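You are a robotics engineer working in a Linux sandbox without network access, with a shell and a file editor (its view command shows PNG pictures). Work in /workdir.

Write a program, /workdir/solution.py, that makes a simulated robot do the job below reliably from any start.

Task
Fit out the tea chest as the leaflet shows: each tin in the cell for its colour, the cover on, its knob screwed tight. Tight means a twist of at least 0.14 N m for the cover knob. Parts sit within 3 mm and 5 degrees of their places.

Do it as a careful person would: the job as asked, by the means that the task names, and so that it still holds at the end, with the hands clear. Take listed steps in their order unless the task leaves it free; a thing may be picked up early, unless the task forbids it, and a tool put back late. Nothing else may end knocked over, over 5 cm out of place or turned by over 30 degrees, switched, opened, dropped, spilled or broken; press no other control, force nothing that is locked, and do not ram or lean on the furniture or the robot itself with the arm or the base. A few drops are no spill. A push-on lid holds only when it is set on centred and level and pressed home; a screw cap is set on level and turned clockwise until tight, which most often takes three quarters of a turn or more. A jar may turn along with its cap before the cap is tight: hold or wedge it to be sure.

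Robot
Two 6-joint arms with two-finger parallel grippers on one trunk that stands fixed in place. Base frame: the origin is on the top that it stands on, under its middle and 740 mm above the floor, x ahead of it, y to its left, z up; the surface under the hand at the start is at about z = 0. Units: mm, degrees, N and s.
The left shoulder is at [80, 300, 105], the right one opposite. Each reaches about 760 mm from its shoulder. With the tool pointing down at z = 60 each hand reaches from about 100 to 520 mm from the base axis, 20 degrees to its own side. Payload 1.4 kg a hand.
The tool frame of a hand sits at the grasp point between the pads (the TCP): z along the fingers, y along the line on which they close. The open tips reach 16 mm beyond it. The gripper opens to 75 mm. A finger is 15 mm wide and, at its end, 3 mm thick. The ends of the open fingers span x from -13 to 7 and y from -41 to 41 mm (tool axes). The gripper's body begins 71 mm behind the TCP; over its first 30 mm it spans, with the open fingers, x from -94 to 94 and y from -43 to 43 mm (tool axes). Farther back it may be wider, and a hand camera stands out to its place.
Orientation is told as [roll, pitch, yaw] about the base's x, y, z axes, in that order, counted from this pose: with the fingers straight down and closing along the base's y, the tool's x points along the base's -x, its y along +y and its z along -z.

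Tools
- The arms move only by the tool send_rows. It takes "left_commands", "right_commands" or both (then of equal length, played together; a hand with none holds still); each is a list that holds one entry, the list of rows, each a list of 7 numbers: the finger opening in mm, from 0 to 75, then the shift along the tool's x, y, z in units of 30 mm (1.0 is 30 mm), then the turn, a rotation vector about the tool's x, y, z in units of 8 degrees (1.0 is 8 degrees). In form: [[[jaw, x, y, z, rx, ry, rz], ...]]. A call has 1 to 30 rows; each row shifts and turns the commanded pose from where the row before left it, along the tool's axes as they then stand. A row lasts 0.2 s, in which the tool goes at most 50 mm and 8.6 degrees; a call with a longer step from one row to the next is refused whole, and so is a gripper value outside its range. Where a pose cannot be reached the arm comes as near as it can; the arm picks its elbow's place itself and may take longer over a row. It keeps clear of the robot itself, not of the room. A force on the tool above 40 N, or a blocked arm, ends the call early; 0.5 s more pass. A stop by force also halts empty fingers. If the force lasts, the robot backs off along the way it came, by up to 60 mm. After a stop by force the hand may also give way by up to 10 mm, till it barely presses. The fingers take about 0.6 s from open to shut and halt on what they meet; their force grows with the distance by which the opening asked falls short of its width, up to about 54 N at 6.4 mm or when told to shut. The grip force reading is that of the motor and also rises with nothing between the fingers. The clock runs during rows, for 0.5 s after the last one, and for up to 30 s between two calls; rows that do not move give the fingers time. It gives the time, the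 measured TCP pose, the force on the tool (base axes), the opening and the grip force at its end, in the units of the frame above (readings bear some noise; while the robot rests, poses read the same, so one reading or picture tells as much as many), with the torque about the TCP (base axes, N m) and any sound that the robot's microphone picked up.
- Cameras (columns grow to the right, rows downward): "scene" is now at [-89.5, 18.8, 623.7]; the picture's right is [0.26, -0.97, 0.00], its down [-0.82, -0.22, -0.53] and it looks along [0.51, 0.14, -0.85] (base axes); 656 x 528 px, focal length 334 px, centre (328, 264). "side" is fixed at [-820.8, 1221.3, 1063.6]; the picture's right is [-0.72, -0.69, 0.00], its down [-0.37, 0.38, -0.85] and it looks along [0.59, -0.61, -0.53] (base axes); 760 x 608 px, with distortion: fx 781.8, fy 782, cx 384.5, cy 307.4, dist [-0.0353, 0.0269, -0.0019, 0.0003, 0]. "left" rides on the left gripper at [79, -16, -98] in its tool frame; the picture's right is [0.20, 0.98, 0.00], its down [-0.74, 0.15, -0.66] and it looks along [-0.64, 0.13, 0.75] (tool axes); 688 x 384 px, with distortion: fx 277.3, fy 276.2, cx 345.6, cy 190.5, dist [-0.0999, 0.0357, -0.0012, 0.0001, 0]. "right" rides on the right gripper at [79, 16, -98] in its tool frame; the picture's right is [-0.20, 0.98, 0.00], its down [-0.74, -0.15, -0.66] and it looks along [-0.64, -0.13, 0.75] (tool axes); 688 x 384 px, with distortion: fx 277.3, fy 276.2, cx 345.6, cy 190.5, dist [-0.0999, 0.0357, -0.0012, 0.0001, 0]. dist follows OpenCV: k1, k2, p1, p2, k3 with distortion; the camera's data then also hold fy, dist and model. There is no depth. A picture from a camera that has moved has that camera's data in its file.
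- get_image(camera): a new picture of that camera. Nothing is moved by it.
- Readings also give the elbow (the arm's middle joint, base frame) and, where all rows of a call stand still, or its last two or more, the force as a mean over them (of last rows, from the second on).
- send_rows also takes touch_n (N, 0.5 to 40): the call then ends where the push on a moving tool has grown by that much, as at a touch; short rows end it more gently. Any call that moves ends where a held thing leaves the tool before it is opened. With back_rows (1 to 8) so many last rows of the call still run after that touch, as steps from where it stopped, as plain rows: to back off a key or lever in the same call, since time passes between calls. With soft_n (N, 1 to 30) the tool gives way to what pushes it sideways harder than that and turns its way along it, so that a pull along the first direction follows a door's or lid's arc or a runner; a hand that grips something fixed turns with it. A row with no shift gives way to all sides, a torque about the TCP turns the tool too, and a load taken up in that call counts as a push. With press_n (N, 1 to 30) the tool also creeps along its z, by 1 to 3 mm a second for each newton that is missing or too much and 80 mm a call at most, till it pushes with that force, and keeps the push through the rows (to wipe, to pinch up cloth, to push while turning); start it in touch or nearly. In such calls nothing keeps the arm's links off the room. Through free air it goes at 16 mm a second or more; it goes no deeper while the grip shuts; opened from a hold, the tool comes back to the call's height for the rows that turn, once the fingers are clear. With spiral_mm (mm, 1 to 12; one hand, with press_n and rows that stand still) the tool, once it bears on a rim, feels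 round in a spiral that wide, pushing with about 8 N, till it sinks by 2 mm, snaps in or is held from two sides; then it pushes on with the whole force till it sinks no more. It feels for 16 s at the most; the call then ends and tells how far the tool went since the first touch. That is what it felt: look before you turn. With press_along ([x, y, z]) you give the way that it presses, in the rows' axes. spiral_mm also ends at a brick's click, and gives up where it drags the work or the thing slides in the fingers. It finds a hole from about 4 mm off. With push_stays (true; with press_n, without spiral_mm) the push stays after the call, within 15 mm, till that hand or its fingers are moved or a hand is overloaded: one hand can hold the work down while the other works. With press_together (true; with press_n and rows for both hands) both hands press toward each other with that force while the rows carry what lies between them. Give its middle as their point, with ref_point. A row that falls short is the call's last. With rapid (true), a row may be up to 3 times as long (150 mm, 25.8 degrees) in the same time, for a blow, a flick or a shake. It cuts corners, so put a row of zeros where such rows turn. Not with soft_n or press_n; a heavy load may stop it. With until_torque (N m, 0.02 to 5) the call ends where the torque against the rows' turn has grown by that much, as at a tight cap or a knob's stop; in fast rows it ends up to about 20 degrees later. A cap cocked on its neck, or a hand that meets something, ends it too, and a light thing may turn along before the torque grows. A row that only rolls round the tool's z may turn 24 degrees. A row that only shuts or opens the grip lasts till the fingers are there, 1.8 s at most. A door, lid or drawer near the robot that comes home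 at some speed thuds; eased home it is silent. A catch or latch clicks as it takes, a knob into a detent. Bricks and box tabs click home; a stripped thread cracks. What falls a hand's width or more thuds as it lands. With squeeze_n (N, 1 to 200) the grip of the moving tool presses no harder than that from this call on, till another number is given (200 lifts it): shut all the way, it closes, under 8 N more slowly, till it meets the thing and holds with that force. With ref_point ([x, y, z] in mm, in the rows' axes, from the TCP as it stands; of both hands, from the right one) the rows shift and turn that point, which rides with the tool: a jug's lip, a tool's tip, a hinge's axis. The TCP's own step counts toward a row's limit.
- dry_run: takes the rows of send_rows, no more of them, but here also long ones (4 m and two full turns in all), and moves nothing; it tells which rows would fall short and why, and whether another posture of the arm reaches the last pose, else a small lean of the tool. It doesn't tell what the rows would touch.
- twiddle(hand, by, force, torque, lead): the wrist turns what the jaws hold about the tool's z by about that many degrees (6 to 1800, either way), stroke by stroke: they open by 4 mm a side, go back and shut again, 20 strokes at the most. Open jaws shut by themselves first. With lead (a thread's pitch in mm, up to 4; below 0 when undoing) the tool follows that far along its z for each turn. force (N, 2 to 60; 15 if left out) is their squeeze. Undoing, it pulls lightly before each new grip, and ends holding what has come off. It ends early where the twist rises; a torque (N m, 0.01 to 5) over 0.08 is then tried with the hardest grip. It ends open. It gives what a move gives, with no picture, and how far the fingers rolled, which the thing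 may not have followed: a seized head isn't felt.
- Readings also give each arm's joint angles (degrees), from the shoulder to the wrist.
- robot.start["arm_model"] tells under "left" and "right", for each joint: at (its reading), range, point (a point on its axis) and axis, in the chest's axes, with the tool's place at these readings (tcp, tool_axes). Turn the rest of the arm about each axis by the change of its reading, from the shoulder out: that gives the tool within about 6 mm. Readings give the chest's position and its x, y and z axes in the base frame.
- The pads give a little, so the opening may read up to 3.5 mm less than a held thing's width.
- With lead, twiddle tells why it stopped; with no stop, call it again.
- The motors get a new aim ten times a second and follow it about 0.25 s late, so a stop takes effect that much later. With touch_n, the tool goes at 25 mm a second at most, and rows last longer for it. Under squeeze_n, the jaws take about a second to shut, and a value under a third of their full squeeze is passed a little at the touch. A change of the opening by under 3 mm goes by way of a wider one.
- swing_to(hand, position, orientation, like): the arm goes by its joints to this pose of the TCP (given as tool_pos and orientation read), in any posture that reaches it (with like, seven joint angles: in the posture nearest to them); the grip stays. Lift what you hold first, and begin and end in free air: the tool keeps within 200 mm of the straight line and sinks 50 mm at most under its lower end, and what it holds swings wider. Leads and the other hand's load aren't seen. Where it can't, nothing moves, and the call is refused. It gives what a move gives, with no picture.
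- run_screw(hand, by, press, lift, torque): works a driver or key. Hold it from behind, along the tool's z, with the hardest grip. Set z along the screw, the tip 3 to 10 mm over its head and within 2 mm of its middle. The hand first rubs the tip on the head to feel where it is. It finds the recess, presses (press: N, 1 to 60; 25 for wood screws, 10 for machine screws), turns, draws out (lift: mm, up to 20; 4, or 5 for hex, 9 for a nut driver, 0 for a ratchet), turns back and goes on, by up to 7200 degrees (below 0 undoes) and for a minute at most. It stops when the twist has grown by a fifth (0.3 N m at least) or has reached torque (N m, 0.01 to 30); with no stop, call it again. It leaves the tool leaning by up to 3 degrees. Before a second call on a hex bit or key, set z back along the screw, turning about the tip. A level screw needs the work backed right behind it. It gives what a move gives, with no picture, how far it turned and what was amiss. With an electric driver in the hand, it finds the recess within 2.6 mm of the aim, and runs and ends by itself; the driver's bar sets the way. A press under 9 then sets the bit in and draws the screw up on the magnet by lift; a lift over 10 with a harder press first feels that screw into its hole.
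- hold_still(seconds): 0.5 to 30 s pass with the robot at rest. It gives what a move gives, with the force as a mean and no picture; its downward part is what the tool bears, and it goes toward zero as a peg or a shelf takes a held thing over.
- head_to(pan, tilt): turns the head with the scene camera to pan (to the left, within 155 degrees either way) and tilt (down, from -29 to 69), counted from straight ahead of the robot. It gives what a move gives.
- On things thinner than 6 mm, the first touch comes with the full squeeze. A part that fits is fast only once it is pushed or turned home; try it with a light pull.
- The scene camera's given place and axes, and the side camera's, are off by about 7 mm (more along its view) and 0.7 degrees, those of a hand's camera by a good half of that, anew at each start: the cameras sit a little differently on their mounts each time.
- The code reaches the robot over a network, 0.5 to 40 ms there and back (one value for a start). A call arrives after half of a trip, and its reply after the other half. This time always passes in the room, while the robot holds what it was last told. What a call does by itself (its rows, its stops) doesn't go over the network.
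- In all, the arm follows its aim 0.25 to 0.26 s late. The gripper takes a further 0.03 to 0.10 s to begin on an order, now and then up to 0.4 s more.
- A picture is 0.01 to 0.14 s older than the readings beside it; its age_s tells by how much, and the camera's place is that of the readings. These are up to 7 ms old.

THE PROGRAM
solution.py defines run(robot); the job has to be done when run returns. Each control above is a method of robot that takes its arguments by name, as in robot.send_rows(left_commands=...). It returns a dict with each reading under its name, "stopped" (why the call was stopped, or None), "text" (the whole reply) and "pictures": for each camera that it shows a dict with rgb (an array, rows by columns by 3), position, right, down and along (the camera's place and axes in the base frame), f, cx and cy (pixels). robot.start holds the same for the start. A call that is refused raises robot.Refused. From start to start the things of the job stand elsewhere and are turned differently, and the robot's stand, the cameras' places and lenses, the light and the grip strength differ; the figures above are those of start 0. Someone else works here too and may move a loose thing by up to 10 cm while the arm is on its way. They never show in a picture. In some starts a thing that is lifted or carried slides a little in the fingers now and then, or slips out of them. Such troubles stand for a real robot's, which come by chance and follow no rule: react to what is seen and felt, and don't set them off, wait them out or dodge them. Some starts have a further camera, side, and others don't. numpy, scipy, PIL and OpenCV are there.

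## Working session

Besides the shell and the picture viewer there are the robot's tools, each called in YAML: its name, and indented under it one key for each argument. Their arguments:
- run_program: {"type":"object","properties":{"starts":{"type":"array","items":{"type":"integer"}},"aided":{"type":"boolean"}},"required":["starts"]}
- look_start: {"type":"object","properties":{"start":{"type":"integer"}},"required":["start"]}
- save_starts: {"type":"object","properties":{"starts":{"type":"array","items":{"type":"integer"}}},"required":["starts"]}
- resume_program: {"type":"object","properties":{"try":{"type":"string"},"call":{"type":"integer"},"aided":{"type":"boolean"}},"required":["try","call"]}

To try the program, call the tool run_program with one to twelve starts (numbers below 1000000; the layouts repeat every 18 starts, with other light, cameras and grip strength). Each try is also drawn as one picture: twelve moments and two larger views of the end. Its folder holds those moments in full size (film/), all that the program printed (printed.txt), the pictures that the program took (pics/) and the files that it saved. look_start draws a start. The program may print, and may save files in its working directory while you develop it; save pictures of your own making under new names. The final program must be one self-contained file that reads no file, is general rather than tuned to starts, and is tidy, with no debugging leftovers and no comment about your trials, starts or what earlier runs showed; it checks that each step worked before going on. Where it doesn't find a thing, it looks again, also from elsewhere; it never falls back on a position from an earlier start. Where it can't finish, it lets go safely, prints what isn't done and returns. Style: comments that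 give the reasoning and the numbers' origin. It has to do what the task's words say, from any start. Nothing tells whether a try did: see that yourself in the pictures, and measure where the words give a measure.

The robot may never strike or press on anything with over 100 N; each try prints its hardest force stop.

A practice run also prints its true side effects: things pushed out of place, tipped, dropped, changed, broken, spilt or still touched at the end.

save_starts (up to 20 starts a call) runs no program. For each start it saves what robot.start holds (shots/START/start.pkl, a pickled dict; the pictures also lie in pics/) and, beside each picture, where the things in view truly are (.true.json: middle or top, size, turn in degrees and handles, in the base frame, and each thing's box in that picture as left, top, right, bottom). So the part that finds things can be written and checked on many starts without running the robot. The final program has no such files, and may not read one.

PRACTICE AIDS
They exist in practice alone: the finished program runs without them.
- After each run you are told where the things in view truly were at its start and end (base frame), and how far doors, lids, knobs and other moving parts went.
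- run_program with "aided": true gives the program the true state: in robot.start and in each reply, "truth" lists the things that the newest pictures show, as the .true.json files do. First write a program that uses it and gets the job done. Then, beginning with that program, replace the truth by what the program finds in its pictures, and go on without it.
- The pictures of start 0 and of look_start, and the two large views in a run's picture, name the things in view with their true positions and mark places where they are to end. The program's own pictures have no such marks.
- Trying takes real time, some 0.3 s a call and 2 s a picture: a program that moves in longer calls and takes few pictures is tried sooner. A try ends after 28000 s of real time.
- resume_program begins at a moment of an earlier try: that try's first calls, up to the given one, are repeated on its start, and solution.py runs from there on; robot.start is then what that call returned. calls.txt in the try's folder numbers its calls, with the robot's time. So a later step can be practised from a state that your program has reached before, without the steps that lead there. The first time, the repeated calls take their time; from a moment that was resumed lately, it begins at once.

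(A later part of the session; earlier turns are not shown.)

```bash
cd /workdir && cat src/30_vision.py
```

```text
# ---------------------------------------------------------------- measuring in pictures

# What a mark of a model looks like in a picture.
OUTLINE, DARK_INSIDE, LIGHT_INSIDE, CREASE, LIGHT_LINE, DARK_LINE, ANY_LINE = range(7)


def marks(points, tangents, outward, kind):
    """Marks are rows of ten numbers: a point, its edge's direction, the way out, the kind."""
    rows = np.empty((len(points), 10))
    rows[:, :3], rows[:, 3:6], rows[:, 6:9], rows[:, 9] = points, tangents, outward, kind
    return rows


def line_marks(a, b, outward, kind, gap=5.0):
    a, b = np.array(a, float), np.array(b, float)
    count = max(2, int(length(b - a) / gap))
    return marks(a + np.outer((np.arange(count) + 0.5) / count, b - a), unit(b - a), outward, kind)


def ring_marks(middle, radius, kind, count):
    spokes = circle(count)
    return marks(middle + radius * spokes, spokes[:, [1, 0, 2]] * [-1, 1, 0], spokes, kind)


def box_marks(box, eye, kind=OUTLINE, gap=5.0):
    """The outline of a box as an eye sees it."""
    eye = eye - box.middle
    rows = [np.empty((0, 10))]
    for along, one, other in ((X, Y, Z), (Y, Z, X), (Z, X, Y)):
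        for a, b in itertools.product((one, -one), (other, -other)):
            sees_a, sees_b = (eye @ n > abs(box.half @ n) for n in (a, b))
            if sees_a != sees_b:
                middle, reach = box.middle + (a + b) * box.half, along * box.half
                rows.append(line_marks(middle - reach, middle + reach, a + b, kind, gap))
    return np.vstack(rows)


def turned_marks(profile, eye, gap):
    """The outline of a turned shape, whose profile lists (radius, z) from foot to top."""
    corners = np.array([(0, profile[0][1]), *profile, (0, profile[-1][1])], float)
    normals = unit(np.diff(corners, axis=0)[:, ::-1] * [1, -1]) + [1e-9, 0]
    # Each face of the profile is in view up to this angle on either side of the eye.
    cosines = corners[:-1, 0] - normals[:, 1] / normals[:, 0] * (eye[2] - corners[:-1, 1])
    spreads = np.degrees(np.arccos(np.clip(cosines / (length(eye[:2]) + 1e-9), -1, 1)))
    rows = []
    for ends in (heading(eye) + spreads, heading(eye) - spreads):
        for face, (radius, z) in enumerate(profile, 1):
            arc = ends[face - 1:face + 1]
            spokes = circle(round(math.radians(np.ptp(arc)) * radius / gap), *arc)
            out, up = normals[face - 1] + normals[face]
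            rows.append(marks(radius * spokes + z * Z, spokes[:, [1, 0, 2]] * [-1, 1, 0],
                              out * spokes + up * Z, OUTLINE))
            if 0 < spreads[face] < 180 and corners[face + 1, 1] - z > gap:
                spoke = circle(1, ends[face], ends[face])[0]
                a, b = corners[face:face + 2] @ [spoke, Z]
                rows.append(line_marks(a, b, normals[face] @ [spoke, Z], OUTLINE, gap))
    rows = np.vstack(rows)
    # A mark with more of the shape before or behind it is no outline.
    rays = rows[:, :3] + np.linspace(-30, 30, 21)[:, None, None] * unit(rows[:, :3] - eye)
    radii = np.interp(rays[..., 2], corners[1:-1, 1], corners[1:-1, 0], 0, 0)
    return rows[(length(rays[..., :2]) > radii - 0.3).all(0)]


def sample(image, pixels):
    """An image's values at pixel places of any array shape."""
    flat = np.clip(pixels, -1e4, 1e4).astype(np.float32).reshape(-1, 2)
    count = len(flat)
    grid = np.resize(flat, (count // 1024 + 1, 1024, 2))  # remap wants a picture-like map
    values = cv2.remap(image, grid, None, cv2.INTER_LINEAR, borderMode=cv2.BORDER_REPLICATE)
    return values.reshape(-1, *image.shape[2:])[:count].reshape(pixels.shape[:-1] + image.shape[2:])


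class View:
    """A picture with its lens and the best known pose of its camera."""

    def __init__(self, picture, pose=None):
        self.pose = self.stated_pose(picture) if pose is None else pose
        self.focal = np.array([picture["f"], picture.get("fy", picture["f"])])
        self.centre = np.array([picture["cx"], picture["cy"]]) - 0.5  # to pixel middles
        self.lens = np.array(picture.get("dist", np.zeros(5)), float)
        self.size = np.array(picture["rgb"].shape[1::-1])
        self.rgb = self.balanced(picture["rgb"].astype(np.float32) / 255)
        self.hsv = cv2.cvtColor(cv2.GaussianBlur(self.rgb, (0, 0), 0.8), cv2.COLOR_RGB2HSV)
        self.matches = {}
        self.screens = []  # the robot's own parts, which may stand in the way

    @staticmethod
    def stated_pose(picture):
        axes = np.array([picture["right"], picture["down"], picture["along"]], float).T
        return frame(picture["position"], spin(spin_of(axes)))

    def balanced(self, rgb):
        """Takes out the colour cast. The board and the worktop are grey and white, and
        they make up most of the brighter half of what is seen of the work area."""
        ground = np.mgrid[60:560:12, -560:620:12, 0:1].reshape(3, -1).T
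        seen = sample(rgb, self.project(ground[self.shows(ground)]))
        if len(seen) < 30:
            seen = rgb[::8, ::8].reshape(-1, 3)
        seen = seen[seen.min(1) >= np.percentile(seen.min(1), 60)]
        return rgb * (0.65 / np.maximum(np.median(seen, 0), 0.1)).astype(np.float32)

    @property
    def eye(self):
        return self.pose[:3, 3]

    def grain(self):
        """Each pixel's edge as a vector at twice its angle, so that both sides of a line
        add up and clutter cancels. Its length goes from 0 (plain) to 1 (a clear edge)."""
        logs = cv2.GaussianBlur(np.log(self.rgb + 0.08), (0, 0), 0.8)
        across, down = np.gradient(logs, axis=(1, 0))
        doubled = np.dstack([(across ** 2 - down ** 2).sum(2), 2 * (across * down).sum(2)])
        return cv2.GaussianBlur(doubled / (length(doubled)[..., None] + 0.015 ** 2), (0, 0), 1.2)

    def project(self, points):
        local = (np.asarray(points, float) - self.eye) @ self.pose[:3, :3]
        depth = np.maximum(local[..., 2], 1e-3)
        x, y = np.clip(local[..., 0] / depth, -9, 9), np.clip(local[..., 1] / depth, -9, 9)
        k1, k2, p1, p2, k3 = self.lens
        square = np.minimum(x * x + y * y, 3)  # the lens formula folds back outside the picture
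        gain = 1 + square * (k1 + square * (k2 + square * k3))
        return self.centre + self.focal * np.stack(
            [x * gain + 2 * p1 * x * y + p2 * (square + 2 * x * x),
             y * gain + p1 * (square + 2 * y * y) + 2 * p2 * x * y], -1)

    def on_level(self, pixels, height):
        """Where the rays through pixels meet a level plane (far away if they never do)."""
        plain = (np.asarray(pixels, float).reshape(-1, 1, 2) - self.centre) / self.focal
        plain = cv2.undistortPoints(plain, np.eye(3), self.lens).reshape(-1, 2)
        rays = np.c_[plain, np.ones(len(plain))] @ self.pose[:3, :3].T
        return self.eye + rays * ((height - self.eye[2]) / np.minimum(rays[:, 2], -1e-3))[:, None]

    def shows(self, points, others=(), grow=2.0):
        """Which points lie in the picture and behind none of the other things."""
        pixels = self.project(points)
        seen = ((pixels > 4) & (pixels < self.size - 5)).all(-1)
        for other in others:
            seen &= ~other.hides(self.eye, points, grow)
        return seen

    def unscreened(self):
        """For every eighth pixel, whether it sees past the robot to the worktop."""
        pixels = np.mgrid[:self.size[0]:8, :self.size[1]:8].T
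        seen = self.shows(self.on_level(pixels, 30), self.screens, 0)
        return seen.reshape(pixels.shape[:2]).astype(np.float32)

    def sharpness(self, points):
        """The pixels to a mm at points near the worktop; 0 where they are out of sight."""
        pixels = self.project(points)
        border = np.clip(np.minimum(pixels, self.size - pixels).min(-1) / 30, 0, 1)
        return (self.focal[0] / length(points - self.eye) * border
                * sample(self.unscreened, pixels / 8))


class Trace:
    """A thing's marks in one view, with the picture's profile across each of them."""

    STEP = 0.5  # px between the samples of a profile

    def __init__(self, view, thing, pose, others, reach):
        rows = thing.facing_marks(carry(inverse(pose), view.eye))
        seen = view.shows(carry(pose, rows[:, :3]), [*others, *view.screens])
        rows, self.exposed = rows[seen], seen.sum() / max(len(seen), 1)
        self.points, self.kinds = rows[:, :3], rows[:, 9].astype(int)

        def drift(ways):
            return (view.project(carry(pose, self.points + 0.01 * ways)) - self.pixels) / 0.01

        self.pixels = view.project(carry(pose, self.points))
        normals = unit(drift(rows[:, 3:6])[:, ::-1] * [1, -1])
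        self.normals = normals * np.sign((normals * drift(rows[:, 6:9])).sum(1) + 1e-9)[:, None]
        # How many pixels each mark moves outward for each mm and degree of the pose.
        ways = [X, Y, Z] + [np.radians(np.cross(axis, self.points)) for axis in (X, Y, Z)]
        self.slopes = np.stack([(drift(way) * self.normals).sum(1) for way in ways], 1)
        self.offsets = np.arange(-round(reach) - 4, round(reach) + 4.1, self.STEP)
        self.rate(view, thing)

    def rate(self, view, thing):
        """Scores each place on each profile from 0 to 1 for how well it fits the mark's kind."""
        places = self.pixels[:, None] + self.offsets[:, None] * self.normals[:, None]
        aside = self.normals[:, None, ::-1] * [1, -1]
        colours = sum(sample(view.rgb, places + k * aside) for k in (-1, 0, 1)) / 3
        # A camera blurs light, not grey values, so edges are placed with gamma 2.2 undone.
        edge = length(gaussian_filter1d(colours ** 2.2, 1.6, 1, order=1))
        logs = np.log(colours + 0.08)
        step = gaussian_filter1d(logs, 1.6, 1, order=1) / self.STEP
        bend = gaussian_filter1d(logs - logs.mean(1, keepdims=True), 2.2, 1, order=2) / self.STEP ** 2
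        like = sample(thing.likeness(view), places)
        inside, outside = np.roll(like, 5, 1), np.roll(like, -5, 1)
        slant = 0.5 * length(step)  # the shoulder of a step is no line
        strengths = np.array([length(step) * (0.3 + 0.7 * inside) * (1 - thing.distinct * outside),
                              1.7 * step.mean(2), -1.7 * step.mean(2), length(step),
                              -1.7 * bend.mean(2) - slant, 1.7 * bend.mean(2) - slant,
                              length(bend) - slant])
        each = np.arange(len(self.kinds))
        self.strength = np.maximum(strengths[self.kinds, each], 0)
        self.strength[:, :6] = self.strength[:, -6:] = 0
        # A change of 3 % a pixel is about three times the cameras' grain.
        self.score = self.strength ** 2 / (self.strength ** 2 + 0.03 ** 2)
        self.sharp = np.where((self.kinds < LIGHT_LINE)[:, None], edge, length(bend))
        self.rising = np.tanh(8 * step.mean(2)) * (self.kinds < LIGHT_LINE)[:, None]

    def support(self, changes, slack):
        """The summed score of the marks for each of many changes of the pose."""
        score = self.score * np.sqrt(self.strength / (maximum_filter1d(self.strength, 9, 1) + 1e-6))
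        score = gaussian_filter1d(maximum_filter1d(score, 1 + 2 * int(slack), 1), slack, 1)
        at = np.rint((changes @ self.slopes.T - self.offsets[0]) / self.STEP).astype(int)
        return score[np.arange(len(score)), np.clip(at, 0, len(self.offsets) - 1)].sum(1)

    def peaks(self, width):
        """For each mark: the offset of its best edge nearby, its score, and its sense."""
        each = np.arange(len(self.kinds))
        at = (self.strength * np.exp(-0.5 * (self.offsets / width) ** 2)).argmax(1)
        score, rising = self.score[each, at], self.rising[each, at]
        around = np.clip(at, 4, len(self.offsets) - 5)[:, None] + np.arange(-3, 4)
        at = around[each, self.sharp[each[:, None], around].argmax(1)]
        low, top, high = (self.sharp[each, at + k] for k in (-1, 0, 1))
        between = np.clip((high - low) / (2 * np.maximum(2 * top - low - high, 1e-9)), -0.5, 0.5)
        return self.offsets[at] + between * self.STEP, score, rising


class Fit:
    """A thing's pose, fitted to its edges in some views.

    doubt: how far off the first guess may be (one sigma, in the thing's own axes).
    Afterwards, count tells how many marks were found where the pose puts them, share
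    which part of the marks in view that is, and spread the covariance of the pose.
    """

    NOISE = 0.5  # px; thrice the scatter of a mark, as neighbouring marks err together

    def __init__(self, thing, views, guess, doubt, others=()):
        self.thing, self.views, self.others = thing, views, others
        self.guess, self.doubt = guess, np.array(doubt, float)
        self.pose, self.count, self.share, self.exposed = guess, 0, 0.0, 0.0
        self.spread = np.diag(self.doubt ** 2)
        for scale in (1.0, 0.3):
            self.search(scale)
        for width in (2.0, 1.5, 1.2):
            self.polish(width)
        sketch(self)  #DEV

    def traces(self, reach):
        traces = [Trace(view, self.thing, self.pose, self.others, reach) for view in self.views]
        return [trace for trace in traces if len(trace.kinds)]

    def search(self, scale):
        """Tries many poses at once and closes in on the best, so stray edges don't mislead."""
        slopes = [trace.slopes for trace in self.traces(1)]
        if not slopes:
            return
        slopes = np.vstack(slopes)
        traces = self.traces(np.clip(2.5 * scale * length(slopes * self.doubt).max(), 3, 45))
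        so_far = change_between(self.guess, self.pose)
        dice = np.random.default_rng(0)
        changes = dice.normal(size=(2500, 6)) * self.doubt * scale * 1.2
        for _ in range(6):
            slack = np.clip((changes @ slopes.T).std(0).mean() / 2.5, 1, 6)
            worth = sum(trace.support(changes, slack) for trace in traces)
            worth -= 0.004 * len(slopes) * (((so_far + changes) / self.doubt) ** 2).sum(1)
            best = changes[np.argsort(-worth)[:25]]
            scatter = dice.normal(size=(700, 25)) @ (best - best.mean(0)) / 5
            changes = np.vstack([best, best[dice.integers(10, size=700)] + 0.7 * scatter])
        self.pose = nudged(self.pose, best[0])

    def polish(self, width):
        """Robust least squares. A seventh unknown takes up how far light bleeds into dark."""
        traces = self.traces(4)
        if not traces:
            return
        offsets, scores, rising = np.hstack([trace.peaks(width) for trace in traces])
        slopes = np.c_[np.vstack([trace.slopes for trace in traces]), rising]
        firmness = 1 / np.r_[self.doubt, 0.15] ** 2
        so_far = np.r_[change_between(self.guess, self.pose), 0]
        change = np.zeros(7)
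        for _ in range(6):
            misses = offsets - slopes @ change
            weights = scores / (1 + (misses / (0.7 * width)) ** 2) ** 2 / self.NOISE ** 2
            spread = np.linalg.inv(slopes.T * weights @ slopes + np.diag(firmness))
            change = spread @ (slopes.T @ (weights * offsets) - firmness * so_far)
        self.pose, self.spread = nudged(self.pose, change), spread[:6, :6]
        self.found = (np.abs(misses) < 1.2) & (scores > 0.4)
        self.kinds = np.hstack([trace.kinds for trace in traces])
        self.exposed = max(trace.exposed for trace in traces)
        self.count, self.share = int(self.found.sum()), float(self.found.mean())

    def merit(self):
        """From 0 to 1: how well both edges and colour bear the pose out."""
        probes = carry(self.pose, self.thing.probes)
        likes = np.hstack([self.thing.probe(view, probes)[view.shows(probes, [*self.others, *view.screens])]
                           for view in self.views])
        colour = min(1, likes.mean() / 0.7) if len(likes) else 0.7
        return self.share * colour * min(1, self.exposed / 0.4)


def promise(thing, view, points):
    """How much there is of both a thing's colour and of edges about some points."""
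    blur = min(20, 14 * view.focal[0] / np.median(length(points - view.eye)))
    return sample(np.sqrt(cv2.blur(length(view.grain), (int(3.5 * blur),) * 2).clip(0, 0.2))
                  * cv2.GaussianBlur(thing.likeness(view), (0, 0), blur / 3), view.project(points))


def resemblance(thing, view, rest, places):
    """How well a thing's edges and colour match a view, for places that lie close together."""
    pose = frame(places.mean(0)) @ rest
    rows = thing.facing_marks(carry(inverse(pose), view.eye))
    rows = rows[::1 + len(rows) // 60]
    x, y = unit(view.project(carry(pose, rows[:, :3] + 0.1 * rows[:, 3:6]))
                - view.project(carry(pose, rows[:, :3]))).T
    grain = sample(view.grain, view.project(places[:, None] + carry(rest, rows[:, :3])))
    return ((grain * np.c_[y * y - x * x, -2 * x * y]).sum(2).mean(1)
            * thing.probe(view, places[:, None] + carry(rest, thing.probes)).mean(1))


def guesses_for(thing, views, rests, places, others=()):
    """The likeliest few poses of a thing that rests at one of many places, clear of others.
    Views count by their sharpness, and a place that few of them show counts for less."""
    for other in others:
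        places = places[other.distance(places + 10 * Z) > 12]
    middles = places + carry(rests[0], thing.probes).mean(0)
    weights = np.array([view.sharpness(middles) for view in views])
    hope = sum(weight * promise(thing, view, middles) for weight, view in zip(weights, views))
    hope = hope / (weights.sum(0) + 0.5)
    numbers = np.floor(places[:, :2] / 80) @ [1, 100]  # within a tile, the thing looks alike
    tiles = sorted((np.flatnonzero(numbers == number) for number in np.unique(numbers[hope > 0.01])),
                   key=lambda tile: -hope[tile].max())
    found = []
    for tile in tiles[:thing.TILES]:
        tile = tile[hope[tile] > 0.4 * hope[tile].max()]
        group, weight = places[tile], weights[:, tile]
        best = [k for k in np.argsort(-weight.sum(1))[:6] if weight[k].any()]
        # Views disagree by some millimetres, so a place also profits from its neighbours.
        gaps, neighbours = KDTree(group).query(group, range(1, min(len(group), 13) + 1))
        for rest in rests:
            worth = sum(weight[k] * (resemblance(thing, views[k], rest, group)[neighbours]
                                     * np.exp(-(gaps / 10) ** 2)).max(1) for k in best)
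            worth = worth / (weight[best].sum(0) + 0.5)
            found.append((worth.max(), frame(group[worth.argmax()]) @ rest))
    found.sort(key=lambda entry: -entry[0])
    poses = []
    for worth, pose in found:
        if len(poses) == 5 or worth < 0.5 * found[0][0] and poses:
            break
        if not (any(thing.is_near(pose, other, 15, 25) for other in poses)
                or any(thing.clashes(pose, other) for other in others)):
            poses.append(pose)
    return poses


def borne_out(thing, views, guess, others):
    """Fits a guess in each of its four best views. Gives their joint merit and the pose."""
    points = carry(guess, thing.probes)
    weights = np.array([(view.sharpness(points) * view.shows(points, others)).mean() for view in views])
    best = [k for k in np.argsort(-weights)[:4] if weights[k] > 0.1]
    fits = [Fit(thing, [views[k]], guess, thing.DOUBT, others) for k in best]
    merits = weights[best] * [fit.merit for fit in fits]
    if not merits.any():
        return 0.0, guess
    change = np.average([change_between(guess, fit.pose) for fit in fits], 0, merits ** 3)
    note('  borne', thing.name, guess[:3, 3].round(), round(angle_between(guess[:3, 2], Z)), np.array(best), weights[best], merits / weights[best], '-> %.2f' % (merits.sum() / (weights[best].sum() + 0.3)))  #DEV
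    return merits.sum() / (weights[best].sum() + 0.3), nudged(guess, change)
```

```bash
cd /workdir && cat src/40_things.py src/42_hand.py
```

```text
# ---------------------------------------------------------------- the things
# Sizes are the parts' own, measured in calibrated pictures. A colour is given as ranges of
# hue, saturation and value in a balanced picture, in which the worktop has the value 0.65.

BOARD_TOP = 8.0
FLOOR, RIM = 10.0, 50.0  # of the chest, over its foot
PITCH = 56.0             # from cell to cell


def within(values, low, high, soft):
    """1 inside a range, fading to 0 over a soft border."""
    return np.clip(1 + np.minimum(values - low, high - values) / soft, 0, 1)


def colour_match(hsv, colour):
    hues, saturations, values = colour
    match = within(hsv[..., 1], *saturations, 0.12) * within(np.log(hsv[..., 2] + 1e-3), *np.log(values), 0.35)
    if hues:
        off = (hsv[..., 0] - np.mean(hues) + 180) % 360 - 180
        match = match * within(np.abs(off), 0, np.ptp(hues) / 2, 3 + np.ptp(hues) / 4)
    return match.astype(np.float32)


def hold(point, pad, tilt, yaw=0):
    """The tool's pose in a part's axes: a point of the pads lies on a point of the part, and
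    the hand comes from above, leaning toward its camera's side by the tilt."""
    return frame(point, spin(yaw * Z) @ spin(tilt * Y) @ spin(180 * X)) @ frame(-np.array(pad))


class Thing:
    """Something with a pose (None while that is unknown), a shape and a look."""

    solids = ()
    colour = None
    probes = None   # points that should show in that colour
    distinct = 0.7  # how firmly an outline must have another colour outside
    DOUBT = np.array([3, 3, 1, 0.7, 0.7, 2])  # of a pose that a search gives
    ENOUGH = 0.45   # the merit from which a fit is believed
    SURE = 0.62     # and from which no other way of resting is tried
    HELD_DOUBT = np.array([2.5, 0.4, 2.5, 0.3, 2.5, 0.2])  # of its pose between the pads
    TILES = 8       # how many patches of the worktop a search tests

    def __init__(self, name, pose=None, solids=None):
        self.name, self.pose = name, pose
        if solids:
            self.solids = solids

    @property
    def opaque(self):
        return self.solids

    @property
    def place(self):
        return self.pose[:3, 3]

    def distance(self, points):
        local = carry(inverse(self.pose), points)
        return np.min([solid.distance(local) for solid in self.solids], 0)

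    def hides(self, eye, points, grow):
        back = inverse(self.pose)
        eye, points = carry(back, eye), carry(back, points)
        return np.any([solid.hides(eye, points, grow) for solid in self.opaque
                       if solid.distance(eye) > 10], 0)  # a camera doesn't see its own housing

    def skin(self):
        return np.vstack([solid.skin() for solid in self.solids])

    def clashes(self, pose, other):
        """Whether, at a pose, this thing would take up room that another one fills."""
        twin = Thing(self.name, pose, self.solids)
        return min(other.distance(carry(pose, self.core())).min(),
                   twin.distance(carry(other.pose, other.core())).min()) < 12

    def core(self):
        """Points well inside, for where a pose is only roughly known."""
        return np.vstack([Solid(solid.middle, np.maximum(solid.half - 16, 0.1), solid.is_round).skin(10)
                          for solid in self.solids])

    def marks(self, eye):
        return np.vstack([box_marks(solid, eye) for solid in self.solids])

    def facing_marks(self, eye):
        """The marks that the thing itself doesn't hide from an eye."""
        rows = self.marks(eye)
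        for solid in self.opaque:
            rows = rows[~solid.hides(eye, rows[:, :3], -0.4)]
        return rows

    def likeness(self, view, colour=None):
        """For each pixel, how much it looks like this thing, from 0 to 1."""
        colour = colour or self.colour
        if colour not in view.matches:
            view.matches[colour] = colour_match(view.hsv, colour)
        return view.matches[colour]

    def probe(self, view, points):
        return sample(self.likeness(view), view.project(points))

    def upsets(self):
        """The poses in which it can rest at the origin, other than upright."""
        return []

    def twins(self, pose):
        """The poses in which it would fill the same room."""
        return [pose, nudged(pose, [0, 0, 0, 0, 0, 180])]

    def twin_like(self, pose, model):
        return min(self.twins(pose), key=lambda twin: length(change_between(model, twin)[3:]))

    def turn_between(self, a, b):
        return length(change_between(a, self.twin_like(b, a))[3:])

    def is_near(self, a, b, shift, turn):
        return length(a[:3, 3] - b[:3, 3]) < shift and self.turn_between(a, b) < turn


# The teas and their colours in the leaflet's order, which is that of the chest's cells.
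TEAS = {"breakfast": ((2, 15), (0.5, 1), (0.15, 1.2)), "ginger": ((22, 33), (0.62, 1), (0.25, 1.3)),
        "lemon": ((40, 54), (0.45, 1), (0.2, 1.3)), "mint": ((80, 140), (0.24, 1), (0.08, 0.9)),
        "jasmine": (None, (0, 0.18), (0.3, 1.4)), "earl grey": ((200, 228), (0.35, 1), (0.1, 1)),
        "berry": ((262, 305), (0.25, 1), (0.08, 0.9)), "assam": (None, (0, 0.35), (0.01, 0.22))}


class Chest(Thing):
    """Its origin is the middle of its foot; x points to the back row, y to the red end."""

    solids = (Solid((0, 0, 5), (72, 128, 5)),
              *[Solid((58.5 * s, 0, 30), (4.5, 119, 20)) for s in (1, -1)],
              *[Solid((0, 114.5 * s, 30), (63, 4.5, 20)) for s in (1, -1)])
    # Its edges are rounded, so it shows about a millimetre less at top and foot.
    opaque = tuple(Solid(solid.middle, solid.half - Z) for solid in solids)
    colour = ((15, 35), (0.28, 0.9), (0.04, 0.55))
    probes = dots = np.array([[PITCH * row, PITCH * (1.5 - cell), FLOOR]
                              for row in (0.5, -0.5) for cell in range(4)])
    DOT_RADIUS = 15.7

    def rests(self):
        return [frame(axes=spin(yaw * Z)) for yaw in range(-30, 31, 5)]

    def probe(self, view, points):
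        pixels = view.project(points)
        return np.stack([sample(self.likeness(view, colour), pixels[..., cell, :])
                         for cell, colour in enumerate(TEAS.values())], -1)

    def marks(self, eye):
        rows = [ring_marks(dot, self.DOT_RADIUS, LIGHT_INSIDE, 20) for dot in self.dots]
        walls = box_marks(Solid((0, 0, 30), (62.9, 118.9, 19.1)), eye)
        # Where the walls stand before the plinth, wood meets wood and shows no edge.
        walls = walls[~self.solids[0].hides(eye, eye + 3 * (walls[:, :3] - eye), 1.5)]
        rows += [box_marks(divider, eye, LIGHT_INSIDE) for divider in self.solids[5:]]
        return np.vstack(rows + [walls, box_marks(self.opaque[0], eye)])

    def take_in(self, divider):
        solid = Solid(divider.home[:3, 3], np.abs(divider.home[:3, :3]) @ divider.solids[0].half)
        self.solids, self.opaque = (*self.solids, solid), (*self.opaque, solid)


class Divider(Thing):
    """Its origin is its middle; x runs along it, z is up when it stands in the chest."""

    colour = ((28, 42), (0.18, 0.62), (0.2, 1.0))
    HALF_HEIGHT = 19.0
    TILES = 50
    WIDTH, WIDE, LOOSE = 4.0, 28.0, 16.0
    ABOVE, WEIGHT = 52.0, 0.15

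    def __init__(self, slot):
        """Slot 0 runs along the chest, slots 1 to 3 across it."""
        self.half = 57.5 if slot else 113.5
        super().__init__("short divider %d" % slot if slot else "long divider",
                         solids=[Solid((0, 0, 0), (self.half, 2, self.HALF_HEIGHT))])
        self.home = (frame((0, PITCH * (2 - slot), FLOOR + self.HALF_HEIGHT)) if slot
                     else frame((FLOOR + self.HALF_HEIGHT) * Z, spin(90 * Z)))
        self.probes = np.linspace((-self.half + 4, 0, 12), (self.half - 4, 0, 12), 8)
        self.rails = [Solid((0, 6 * s, -12), (0.6 * self.half, 3, 7)) for s in (1, -1)]  # while in its rack

    @property
    def opaque(self):
        return [*self.solids, *self.rails]

    def rests(self):
        return [frame(self.HALF_HEIGHT * Z, spin(yaw * Z)) for yaw in range(80, 101, 5)]

    def holds(self):
        # Between the notches, the tips 15 mm under the top edge and so 9 mm over the rails.
        return [hold((x, 0, 4), (0, 0, TIP), tilt) for x in (34, 88) if x < self.half
                for tilt in range(-10, 41, 5)]

    def marks(self, eye):
        return box_marks(self.solids[0], eye, gap=3.0)


class Turned(Thing):
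    """A round thing. Its origin is its middle; z points to its top."""

    profile = ()
    DOUBT = np.array([3, 3, 2, 5, 5, 0.01])  # it may lean on the board's edge

    def skin(self):
        return np.vstack([radius * circle(12) + z * Z for radius, z in self.profile])

    def resting(self, slant, yaw):
        """Its pose on level ground at the origin."""
        angle = math.radians(slant)
        height = (np.array(self.profile) @ [math.sin(angle), -math.cos(angle)]).max()
        return frame(height * Z, spin(yaw * Z) @ spin(slant * Y))

    def rests(self):
        return [self.resting(0, 0)]

    def upsets(self):
        return [self.resting(90, yaw) for yaw in range(0, 360, 24)]

    def twins(self, pose):
        level = self.twin_like(pose, frame(axes=spin(heading(pose[:3, 2]) * Z)))
        return [nudged(level, [0, 0, 0, 0, 0, yaw]) for yaw in range(0, 360, 10)]

    def twin_like(self, pose, model):
        axis = pose[:3, 2]
        x = unit(np.cross(model[:3, 1], axis) + 1e-6)
        return frame(pose[:3, 3], np.array([x, np.cross(axis, x), axis]).T)

    def turn_between(self, a, b):
        return angle_between(a[:3, 2], b[:3, 2])


class Tin(Turned):
    solids = (Solid((0, 0, 0), (24, 24, 35), is_round=True),)
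    opaque = (Solid((0, 0, 0), (23.5, 23.5, 34), is_round=True),)
    profile = ((22.6, -35), (23.9, -33.7), (23.9, 33.8), (22.7, 35))
    probes = np.vstack([16 * circle(3, z, z + 360) + z * Z for z in (-27, 0, 27)])
    WIDTH, WIDE, LOOSE = 48.0, 70.0, 55.0
    ABOVE, WEIGHT = 50.0, 0.7

    def __init__(self, tea):
        super().__init__(tea + " tin")
        self.colour, self.home = TEAS[tea], frame(Chest.dots[list(TEAS).index(tea)] + 35 * Z)
        if tea == "jasmine":
            self.distinct = 0.0  # white on white
        if self.colour[0] is None:
            self.TILES = 200  # black and white are everywhere

    def holds(self):
        # The tips reach 18 mm down the tin, which stands 30 mm proud of the chest's rim.
        return [hold((33 - abs(tilt) / 6) * Z, -2 * X, tilt) for tilt in range(-55, 60, 5)]

    def marks(self, eye):
        """Its outline, the ring printed on its lid, and the gold band."""
        return np.vstack([turned_marks(self.profile, eye, 3.5), ring_marks(35 * Z, 19.5, ANY_LINE, 30),
                          ring_marks(20.8 * Z, 23.9, ANY_LINE, 36)])


class Knob(Turned):
    solids = (Solid((0, 0, 7), (15, 15, 9), is_round=True), Solid((0, 0, -9), (9, 9, 7), is_round=True))
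    opaque = (Solid((0, 0, 7.5), (15, 15, 3.5), is_round=True),)
    profile = ((8.9, -16), (9.3, -4.2), (14.9, 1.8), (14.9, 12.8), (10.4, 16))
    colour = ((16, 32), (0.25, 0.75), (0.08, 0.7))
    probes = np.vstack([10 * circle(5) + 8 * Z, -8 * Z])
    SURE = 1.0
    WIDTH, WIDE, LOOSE = 30.0, 56.0, 44.0
    ABOVE, WEIGHT = 30.0, 0.1
    home = frame((FLOOR + 82.6 + 16) * Z)

    def upsets(self):
        return super().upsets() + [self.resting(180, 0)]

    def holds(self):
        return [hold(7 * Z, 8 * Z, tilt) for tilt in range(-40, 41, 5)]

    def marks(self, eye):
        return turned_marks(self.profile, eye, 2.0)


class Cover(Thing):
    """Its origin is the middle of its open underside; its axes are the chest's."""

    solids = (Solid((0, 0, 39.5), (67.5, 123.5, 39.5)), Solid((0, 0, 87), (8, 8, 8), is_round=True))
    opaque = (Solid((0, 0, 81), (15, 15, 1.5), is_round=True),)
    colour = ((34, 50), (0.45, 1), (0.2, 1.2))  # of the brass plate under the stud
    probes = 10 * circle(6) + 82 * Z
    PLATE = ((16, 79.1), (16, 81.6), (15, 82.6))
    STUD_TOP = 95.0
    WIDTH, WIDE, LOOSE = 6.0, 30.0, 24.0
    ABOVE, WEIGHT = 82.0, 3.2
    HELD_DOUBT = np.array([1.5, 1.5, 1.5, 2, 2, 2])
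    home = frame(FLOOR * Z)
    # The brown edging round its foot is all that shows clearly of the clear box.
    EDGING = (*[Solid((65.8 * s, 0, 2.6), (1.9, 120, 1.95)) for s in (1, -1)],
              *[Solid((0, 121.7 * s, 2.6), (64, 1.9, 1.95)) for s in (1, -1)])

    def rests(self):
        return [frame(axes=spin(yaw * Z)) for yaw in range(0, 180, 4)]

    def holds(self):
        # By the stud, the tips just over the plate.
        return [hold(88.5 * Z, (2, 0, 12), tilt, yaw) for tilt in range(0, 41, 5) for yaw in range(0, 180, 10)]

    def marks(self, eye):
        rows = [box_marks(strip, eye, DARK_INSIDE, 8.0) for strip in self.EDGING]
        lengthwise = [row[np.abs(row[:, 3:6]) @ strip.half > 10] for row, strip in zip(rows, self.EDGING)]
        return np.vstack([turned_marks(self.PLATE, eye, 2.0)] + lengthwise)
@functools.cache
def hand_shape(side, opening):
    """The hand's solids, and points on its skin, in the tool's axes."""
    # A finger is a wedge. At each of these z it spans x from..to and is so thick.
    sections = ((TIP, -8, 6, 3), (-14, -33, 7, 7), (-41, -62, 8, 18), (-53, -97, 8, 23), (-73, -97, 8, 23))
    solids, skin = [], []
    for finger in (1, -1):
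        rings = np.array([[(x, finger * (opening / 2 + y), z)
                           for x, y in ((far, 0), (near, 0), (near, thick), (far, thick / 2),
                                        (far / 2, thick))] for z, far, near, thick in sections])
        for ring, following, count in zip(rings, rings[1:], (5, 3, 2, 1)):
            solids.append(Hull(np.vstack([ring, following])))
            skin += list(np.linspace(ring, following, count, endpoint=False))
    body = [Solid((-45, 0, -86), (52, 44, 15)),
            Solid((-44, 0, -135), (33, 33, 35), is_round=True),  # the grip's motor
            Solid((86, -17 * side, -99), (18, 18, 16)),          # the camera
            Solid((30, -10 * side, -111), (40, 10, 10))]         # its stalk
    return solids + body, np.vstack(skin + [solid.skin(37) for solid in body])


class Hand(Thing):
    """The gripper; its pose is the tool's."""

    # The fingers' outline as the hand's own camera sees it, y counted outward from the pad:
    # two corners along the pad's far edge, then three along the finger's back.
    OUTLINES = {1: ((-7.6, 0, 15.7), (-40.9, 0, -30), (7.2, 1.55, 14.1), (7.8, 6.0, -13.8), (8.7, 18.4, -46.2)),
                -1: ((-9.6, 0, 14.8), (-34.0, 0, -30), (7.85, 2.05, 13.1), (7.9, 6.9, -14.2), (8.0, 19.9, -45.6))}
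    colour = (None, (0, 1), (0.001, 0.4))

    def __init__(self, side, opening, pose):
        solids, self.points = hand_shape(side, round(opening))
        super().__init__("hand", pose, solids)
        self.side, self.opening = side, opening

    def facing_marks(self, eye):
        rows = []
        for finger, corners in self.OUTLINES.items():
            out = finger * self.side
            corners = (np.array(corners) + self.opening / 2 * Y) * [1, out, 1]
            for first, way in ((0, -out), (2, out), (3, out)):
                a, b = corners[first:first + 2]
                rows.append(line_marks(a + 0.06 * (b - a), b - 0.06 * (b - a), way * Y, DARK_INSIDE, 3.0))
        return np.vstack(rows)


def rod(name, a, b, radius):
    """A cylinder from one point to another."""
    way = unit(b - a)
    across = unit(np.cross(way, [0.1, 1, 0.01]))
    pose = frame((a + b) / 2, np.array([across, np.cross(way, across), way]).T)
    return Thing(name, pose, [Solid((0, 0, 0), (radius, radius, length(b - a) / 2), is_round=True)])
```

```bash
cd /workdir && cat src/50_arm.py
```

```text
# ---------------------------------------------------------------- one arm


class Setback(Exception):
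    """A step didn't go as planned. The job looks again and tries anew."""


class Calibration:
    """Where the tool and its camera truly are for given joint readings.

    The unknowns, in order: the joints' zeros, the pose of the arm's foot, the pose of the
    camera on the hand, and how far four of the joints sag (degrees per N m). Their sigmas
    follow the robot's description; the usual sag and the gears' play are measured ones.
    """

    USUAL = np.r_[np.zeros(18), 0.05, 0.07, 0.35, 0.85]
    SIGMA = np.r_[[2.2] * 6, 22, 16, 5, 0.8, 0.8, 1.5, 2.5, 2.5, 3.5, [0.3] * 3, 0.04, 0.12, 0.2, 0.3]
    PLAY = np.array([0.15, 0.05, 0.03, 0.05, 0.07, 0.08])

    def __init__(self, side):
        self.side = side
        self.values, self.load = self.USUAL.copy(), np.zeros(4)
        self.sightings = []  # (posture, the chest's pose, that pose as the camera saw it, weight)
        self.fingers = []    # (the hand's pose as its camera saw it, weight)

    def mount(self):
        return nudged(camera_mount(self.side), self.values[12:18])

    def foot(self):
        stated = frame(shoulder(self.side))
        return nudged(stated, self.values[6:12]) @ inverse(stated)

    def sag(self, joints):
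        chain = links(self.side, joints)
        return np.r_[0, self.values[18:], 0] * (weight_torques(*chain) + load_torques(*chain, self.load))

    def tool(self, joints, lean=0.0):
        """lean tells, from -1 to 1, which way each joint last turned."""
        true = joints + self.values[:6] + self.sag(joints) - self.PLAY * lean
        return self.foot() @ tool_pose(self.side, true)

    def joints(self, pose):
        """The readings at which the tool truly has this pose; None beyond reach."""
        true = joints_for(self.side, inverse(self.foot()) @ pose)
        if leeway(true) < -10:
            return None
        return true - self.values[:6] - self.sag(true - self.values[:6])

    @staticmethod
    def weight(spread, floor):
        return np.linalg.cholesky(np.linalg.inv(spread + np.diag(np.square(floor)))).T

    def misses(self):
        mount = self.mount()
        return np.array([weight @ change_between(chest, self.tool(*posture) @ mount @ seen)
                         for posture, chest, seen, weight in self.sightings])

    def see_fingers(self, view, opening):
        hand, view = Hand(self.side, opening, None), copy.copy(view)
        view.pose, view.screens = np.eye(4), []
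        fit = Fit(hand, [view], inverse(camera_mount(self.side)), [4, 4, 4, 0.6, 0.6, 0.6])
        note('fingers', opening, change_between(inverse(camera_mount(self.side)), fit.pose), fit.count, '%.2f' % fit.share, np.sqrt(np.diag(fit.spread)))  #DEV
        if fit.share > 0.5:
            self.fingers.append((fit.pose, self.weight(fit.spread, [0.8, 0.4, 0.8, 0.1, 0.1, 0.1])))

    def solve(self):
        def residuals(values):
            self.values = values
            fingers = [weight @ change_between(np.eye(4), self.mount() @ seen) / len(self.fingers) ** 0.5
                       for seen, weight in self.fingers]
            return np.r_[self.misses().ravel(), np.ravel(fingers), (values - self.USUAL) / self.SIGMA]

        self.values = least_squares(residuals, self.values, x_scale=self.SIGMA, loss="soft_l1",
                                    f_scale=2.5, max_nfev=6).x


class Arm:
    """Moves one arm and knows its state. All poses are true ones.

    The joints are springs with friction, and the hand gives way by about 5 mm a newton
    sideways and 2 mm a newton upward. So a light push is made by aiming a little beyond
    what is touched, and the readings tell whether the hand got through.
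    """

    def __init__(self, robot, name):
        self.robot, self.name = robot, name
        self.side = 1 if name == "left" else -1
        self.calibration = Calibration(self.side)
        self.joints, self.lean = None, np.zeros(6)
        self.load, self.grip = None, None  # what is held, and its pose in the tool's axes
        self.read(robot.start)
        self.aim = self.joints     # what the motors were last told; rows count from there
        self.wanted = self.joints  # the same without the lead that friction needs
        self.sense = np.zeros(6)   # which way each joint is being led, from -1 to 1
        # How far each joint trails its aim, turning up and turning down; learnt on the way.
        self.drag = np.array([[0.3, 0.65, 0.6, 0.35, 0.4, 0.4], [0.3, 0.7, 0.55, 0.35, 0.4, 0.4]])
        self.jaw = OPEN

    def read(self, reply):
        joints = np.delete(reply[self.name + "_joint angles"], 2)  # the third joint is a dummy
        # The angles come rounded to 0.1 degree; the tool's place, good to 0.1 mm, refines them.
        lever = levers(self.side, joints)
        miss = reply[self.name + "_tool_pos"] - tool_pose(self.side, joints)[:3, 3]
        joints = joints + lever.T @ np.linalg.solve(lever @ lever.T + (0.12 / 0.03) ** 2 * np.eye(3), miss)
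        if self.joints is not None:
            moved = np.where(np.abs(joints - self.joints) > 0.11, joints - self.joints, 0)
            self.lean = np.clip(self.lean + moved / Calibration.PLAY, -1, 1)
        self.joints = joints
        self.opening = reply[self.name + "_gripper_width"]
        self.force = np.array(reply.get(self.name + "_mean force", reply[self.name + "_ft_force"]))
        self.moment = np.array(reply[self.name + "_moment"])
        if self.load:
            self.load.pose = self.tool @ self.grip
        self.reply = reply  #DEV

    @property
    def tool(self):
        return self.calibration.tool(self.joints, self.lean)

    def view(self):
        picture = self.robot.get_image(camera=self.name)["pictures"][self.name]
        view = View(picture, self.tool @ self.calibration.mount())
        view.screens = [Hand(self.side, self.opening, self.tool)]
        keep(self, view, picture)  #DEV
        return view

    def reach(self, pose):
        joints = self.calibration.joints(pose)
        if leeway(joints) < 0:
            raise Setback("a pose is beyond the %s arm's reach" % self.name)
        return joints

    def play(self, aims, **how):
        """Sends joint aims as rows, split where a step is more than a row may take."""
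        steps = []
        for aim in aims:
            last = steps[-1] if steps else self.aim
            change = change_between(tool_pose(self.side, last), tool_pose(self.side, aim))
            count = 1 + int(max(length(change[:3]) / 48, length(change[3:]) / 8.4))
            steps += list(np.linspace(last, aim, count + 1)[1:])
        for first in range(0, len(steps), 30):
            part = steps[first:first + 30]
            poses = [tool_pose(self.side, aim) for aim in (self.aim, *part)]
            rows = [[float(self.jaw), *(change_between(a, b) / [30, 30, 30, 8, 8, 8]).tolist()]
                    for a, b in zip(poses, poses[1:])]
            reply = self.robot.send_rows(**{self.name + "_commands": [rows]}, **how)
            self.read(reply)
            self.aim = part[-1]
            heard(self)  #DEV
            if reply["stopped"] or any("short" in key for key in reply):
                self.aim = self.wanted = self.joints  # rows now count from where the arm stands
                raise Setback("the %s arm %s" % (self.name, reply["stopped"] or "fell short"))

    def droop(self, posture):
        """By how much the load pulls the joints off their aims."""
        return load_torques(*links(self.side, posture), self.calibration.load) / STIFFNESS

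    def bear(self, load, grip=None):
        self.load, self.grip = load, grip
        self.calibration.load = np.r_[carry(grip, load.solids[0].middle), load.WEIGHT] if load else np.zeros(4)

    def follow(self, postures):
        """Goes through postures, one a row, leading each joint by as much as it trails."""
        aims = []
        for posture in postures:
            self.sense = np.clip(self.sense + (posture - self.wanted) / 0.1, -1, 1)
            self.wanted = posture
            lead = self.sense * np.where(self.sense > 0, *self.drag)
            aims.append(np.clip(posture + lead - self.droop(posture), LOWEST, HIGHEST))
        self.play(aims)

    def move(self, postures, speed):
        """Moves through free air, straight in joint space, at a speed in mm/s."""
        corners = np.array([self.joints, *postures])
        fine = np.vstack([np.linspace(a, b, 4, endpoint=False) for a, b in zip(corners, corners[1:])]
                         + [corners[-1]])
        poses = [tool_pose(self.side, joints) for joints in fine]
        steps = np.array([change_between(a, b) for a, b in zip(poses, poses[1:])])
        # A row lasts 0.2 s and may turn by 8.6 degrees. The first and last go at half pace.
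        rows = np.maximum(length(steps[:, :3]) / (0.2 * speed), length(steps[:, 3:]) / min(7.5, speed / 12))
        clock = np.r_[0, np.cumsum(rows + 1e-9)]
        pace = np.ones(math.ceil(clock[-1] + min(1.0, clock[-1] / 2)))
        pace[[0, -1]] = 0.5
        times = np.cumsum(pace) / pace.sum() * clock[-1]
        self.wanted = self.joints
        self.follow(np.array([np.interp(times, clock, column) for column in fine.T]).T)
        if length(tool_pose(self.side, self.joints)[:3, 3] - poses[-1][:3, 3]) > 14:
            self.relax()
            raise Setback("something holds the %s arm back" % self.name)
        turned = (np.abs(self.sense) == 1) & (np.abs(corners[-1] - corners[0]) > 0.12)
        trail = np.clip((self.aim + self.droop(self.joints) - self.joints) * self.sense, -0.3, 1.6)
        for drag, sense in zip(self.drag, (1, -1)):
            drag += 0.4 * (trail - drag) * (turned & (self.sense == sense))

    def line(self, start, end, count):
        change = change_between(start, end)
        return [self.reach(nudged(start, change * (k + 1) / count)) for k in range(count)]

    def glide(self, pose, speed=60):
        """Moves the tool along a straight line through free air."""
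        start = self.tool
        self.move(self.line(start, pose, 1 + int(length(pose[:3, 3] - start[:3, 3]) / 12)), speed)

    def push(self, poses, rows):
        """Aims through poses, in so many rows each, whatever holds the hand back."""
        poses = [self.calibration.tool(self.wanted), *poses]
        self.follow([joints for a, b in zip(poses, poses[1:]) for joints in self.line(a, b, rows)])

    def settle(self, pose, point, slack, speed=60):
        """Brings a point (in the tool's axes) to within a slack of where a pose has it,
        seen from above. Shoulder and elbow only move in jumps, so the last trims are left
        to the first joint and the wrist."""
        self.glide(pose, speed)
        for _ in range(8):
            tool = self.tool
            miss = carry(pose, point) - carry(tool, point)
            turn = spin_of(pose[:3, :3] @ tool[:3, :3].T)
            if abs(miss[2]) > 1.5 * slack + 0.5 or length(miss) > 5:
                self.glide(pose)
            elif length(miss[:2]) > slack or abs(turn[2]) > 0.4 * slack:
                axes = links(self.side, self.joints)[1]
                at = carry(tool_pose(self.side, self.joints), point)
                effect = np.vstack([levers(self.side, self.joints, at)[:2], 2 * axes[:, 2]]) * [1, 0, 0, 1, 0, 1]
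                trim = np.linalg.solve(effect.T @ effect + 0.1 * np.eye(6), effect.T @ np.r_[miss[:2], 2 * turn[2]])
                self.move([self.joints + trim], speed)
            else:
                break
        note('settled', _, miss, turn)  #DEV

    def relax(self):
        self.wanted, self.sense = self.joints, np.zeros(6)
        self.play([(self.aim + self.joints) / 2, self.joints])

    def set_jaw(self, opening, **how):
        self.jaw = opening
        self.play([self.aim] * 2, **how)

    def body(self):
        """The arm as things, to hide others or to stand in their way."""
        points = carry(self.calibration.foot(), links(self.side, self.joints + self.calibration.values[:6])[0])
        spans = [(points[0] * [1, 1, 0], points[0] + 40 * Z, 52)]
        for a, b, radius in ((1, 2, 50), (2, 3, 50), (3, 4, 48)):
            over = 35 * unit(points[b] - points[a])
            spans.append((points[a] - over, points[b] + over, radius))
        plate = Thing("arm's plate", frame(spans[0][0]), [Solid((0, 0, 0), (38, 102, 4))])
        return [plate, *[rod("arm", *span) for span in spans], Hand(self.side, self.opening, self.tool)]

    def clearances(self, postures, obstacles, opening=None, cargo=None):
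        """For each posture, the least distance from the arm, its hand and a cargo (points in
        the tool's axes) to the obstacles."""
        return self.gaps(postures, obstacles, opening, cargo).min(0)

    def gaps(self, postures, obstacles, opening=None, cargo=None):
        skin = hand_shape(self.side, round(self.opening if opening is None else opening))[1]
        if cargo is not None:
            skin = np.vstack([skin, cargo])
        foot, points = self.calibration.foot(), []
        for posture in postures:
            axles, _, tool = links(self.side, posture + self.calibration.values[:6] + self.calibration.sag(posture))
            points.append(np.vstack([np.linspace(axles[1], axles[2], 7)[3:6],
                                     np.linspace(axles[2], axles[3], 7), axles[4], carry(tool, skin)]))
        points, radii = carry(foot, np.array(points)), np.r_[[48.0] * 11, np.zeros(len(skin))]
        return np.array([(thing.distance(points) - radii).min(1) for thing in obstacles])

    def lifted(self, joints, height):
        """A posture with the hand higher. Pointing straight down, the tool can't rise far,
        so it leans outward, and draws in, by as much as it must."""
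        tool = self.calibration.tool(joints)
        pivot = carry(tool, self.grip[:3, 3] if self.load else TIP * Z)
        outward = unit((pivot - shoulder(self.side)) * [1, 1, 0])
        for inward, lean in itertools.product((0, 0.3, 0.8), range(0, 45, 4)):
            moved = frame(pivot + height * (Z - inward * outward), spin(lean * np.cross(outward, Z)))
            higher = self.calibration.joints(moved @ frame(-pivot) @ tool)
            if leeway(higher) > 2:
                return higher
        return joints

    def route(self, goal, obstacles):
        """The lowest way to a posture that keeps 22 mm from each obstacle, or, near its
        ends, nearly as much as these have. None if there is no such way."""
        start, cargo = self.joints, carry(self.grip, self.load.skin()) if self.load else None

        def ways():
            yield [goal]
            for height in (30, 60, 100, 170):
                high_start, high_goal = self.lifted(start, height), self.lifted(goal, height)
                yield [high_start, goal]
                yield [high_goal, goal]
                yield [high_start, high_goal, goal]
            for height in (100, 40):  # drawn in, the arm gets past tall things
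                drawn_in = [np.r_[end[0], REST[1:5], end[5]] for end in (start, goal)]
                yield [self.lifted(start, height), *drawn_in, self.lifted(goal, height), goal]

        for way in ways():
            corners = [start, *way]
            postures = np.vstack([np.linspace(a, b, 2 + int(np.abs((b - a) * SWEEP).max() / 25))
                                  for a, b in zip(corners, corners[1:])])
            gaps = self.gaps(postures, obstacles, max(self.opening, self.jaw), cargo)
            tips = np.array([tool_pose(self.side, posture)[:3, 3] for posture in postures])
            needed = np.min([np.minimum(gaps[:, [end]], 0.7 * gaps[:, [end]]) - 2
                             + 0.3 * np.maximum(length((tips - tips[end]) * [1, 1, 0.2]) - 20, 0)
                             for end in (0, -1)], 0)
            if (gaps >= np.minimum(22, needed)).all():
                return way
        return None
```

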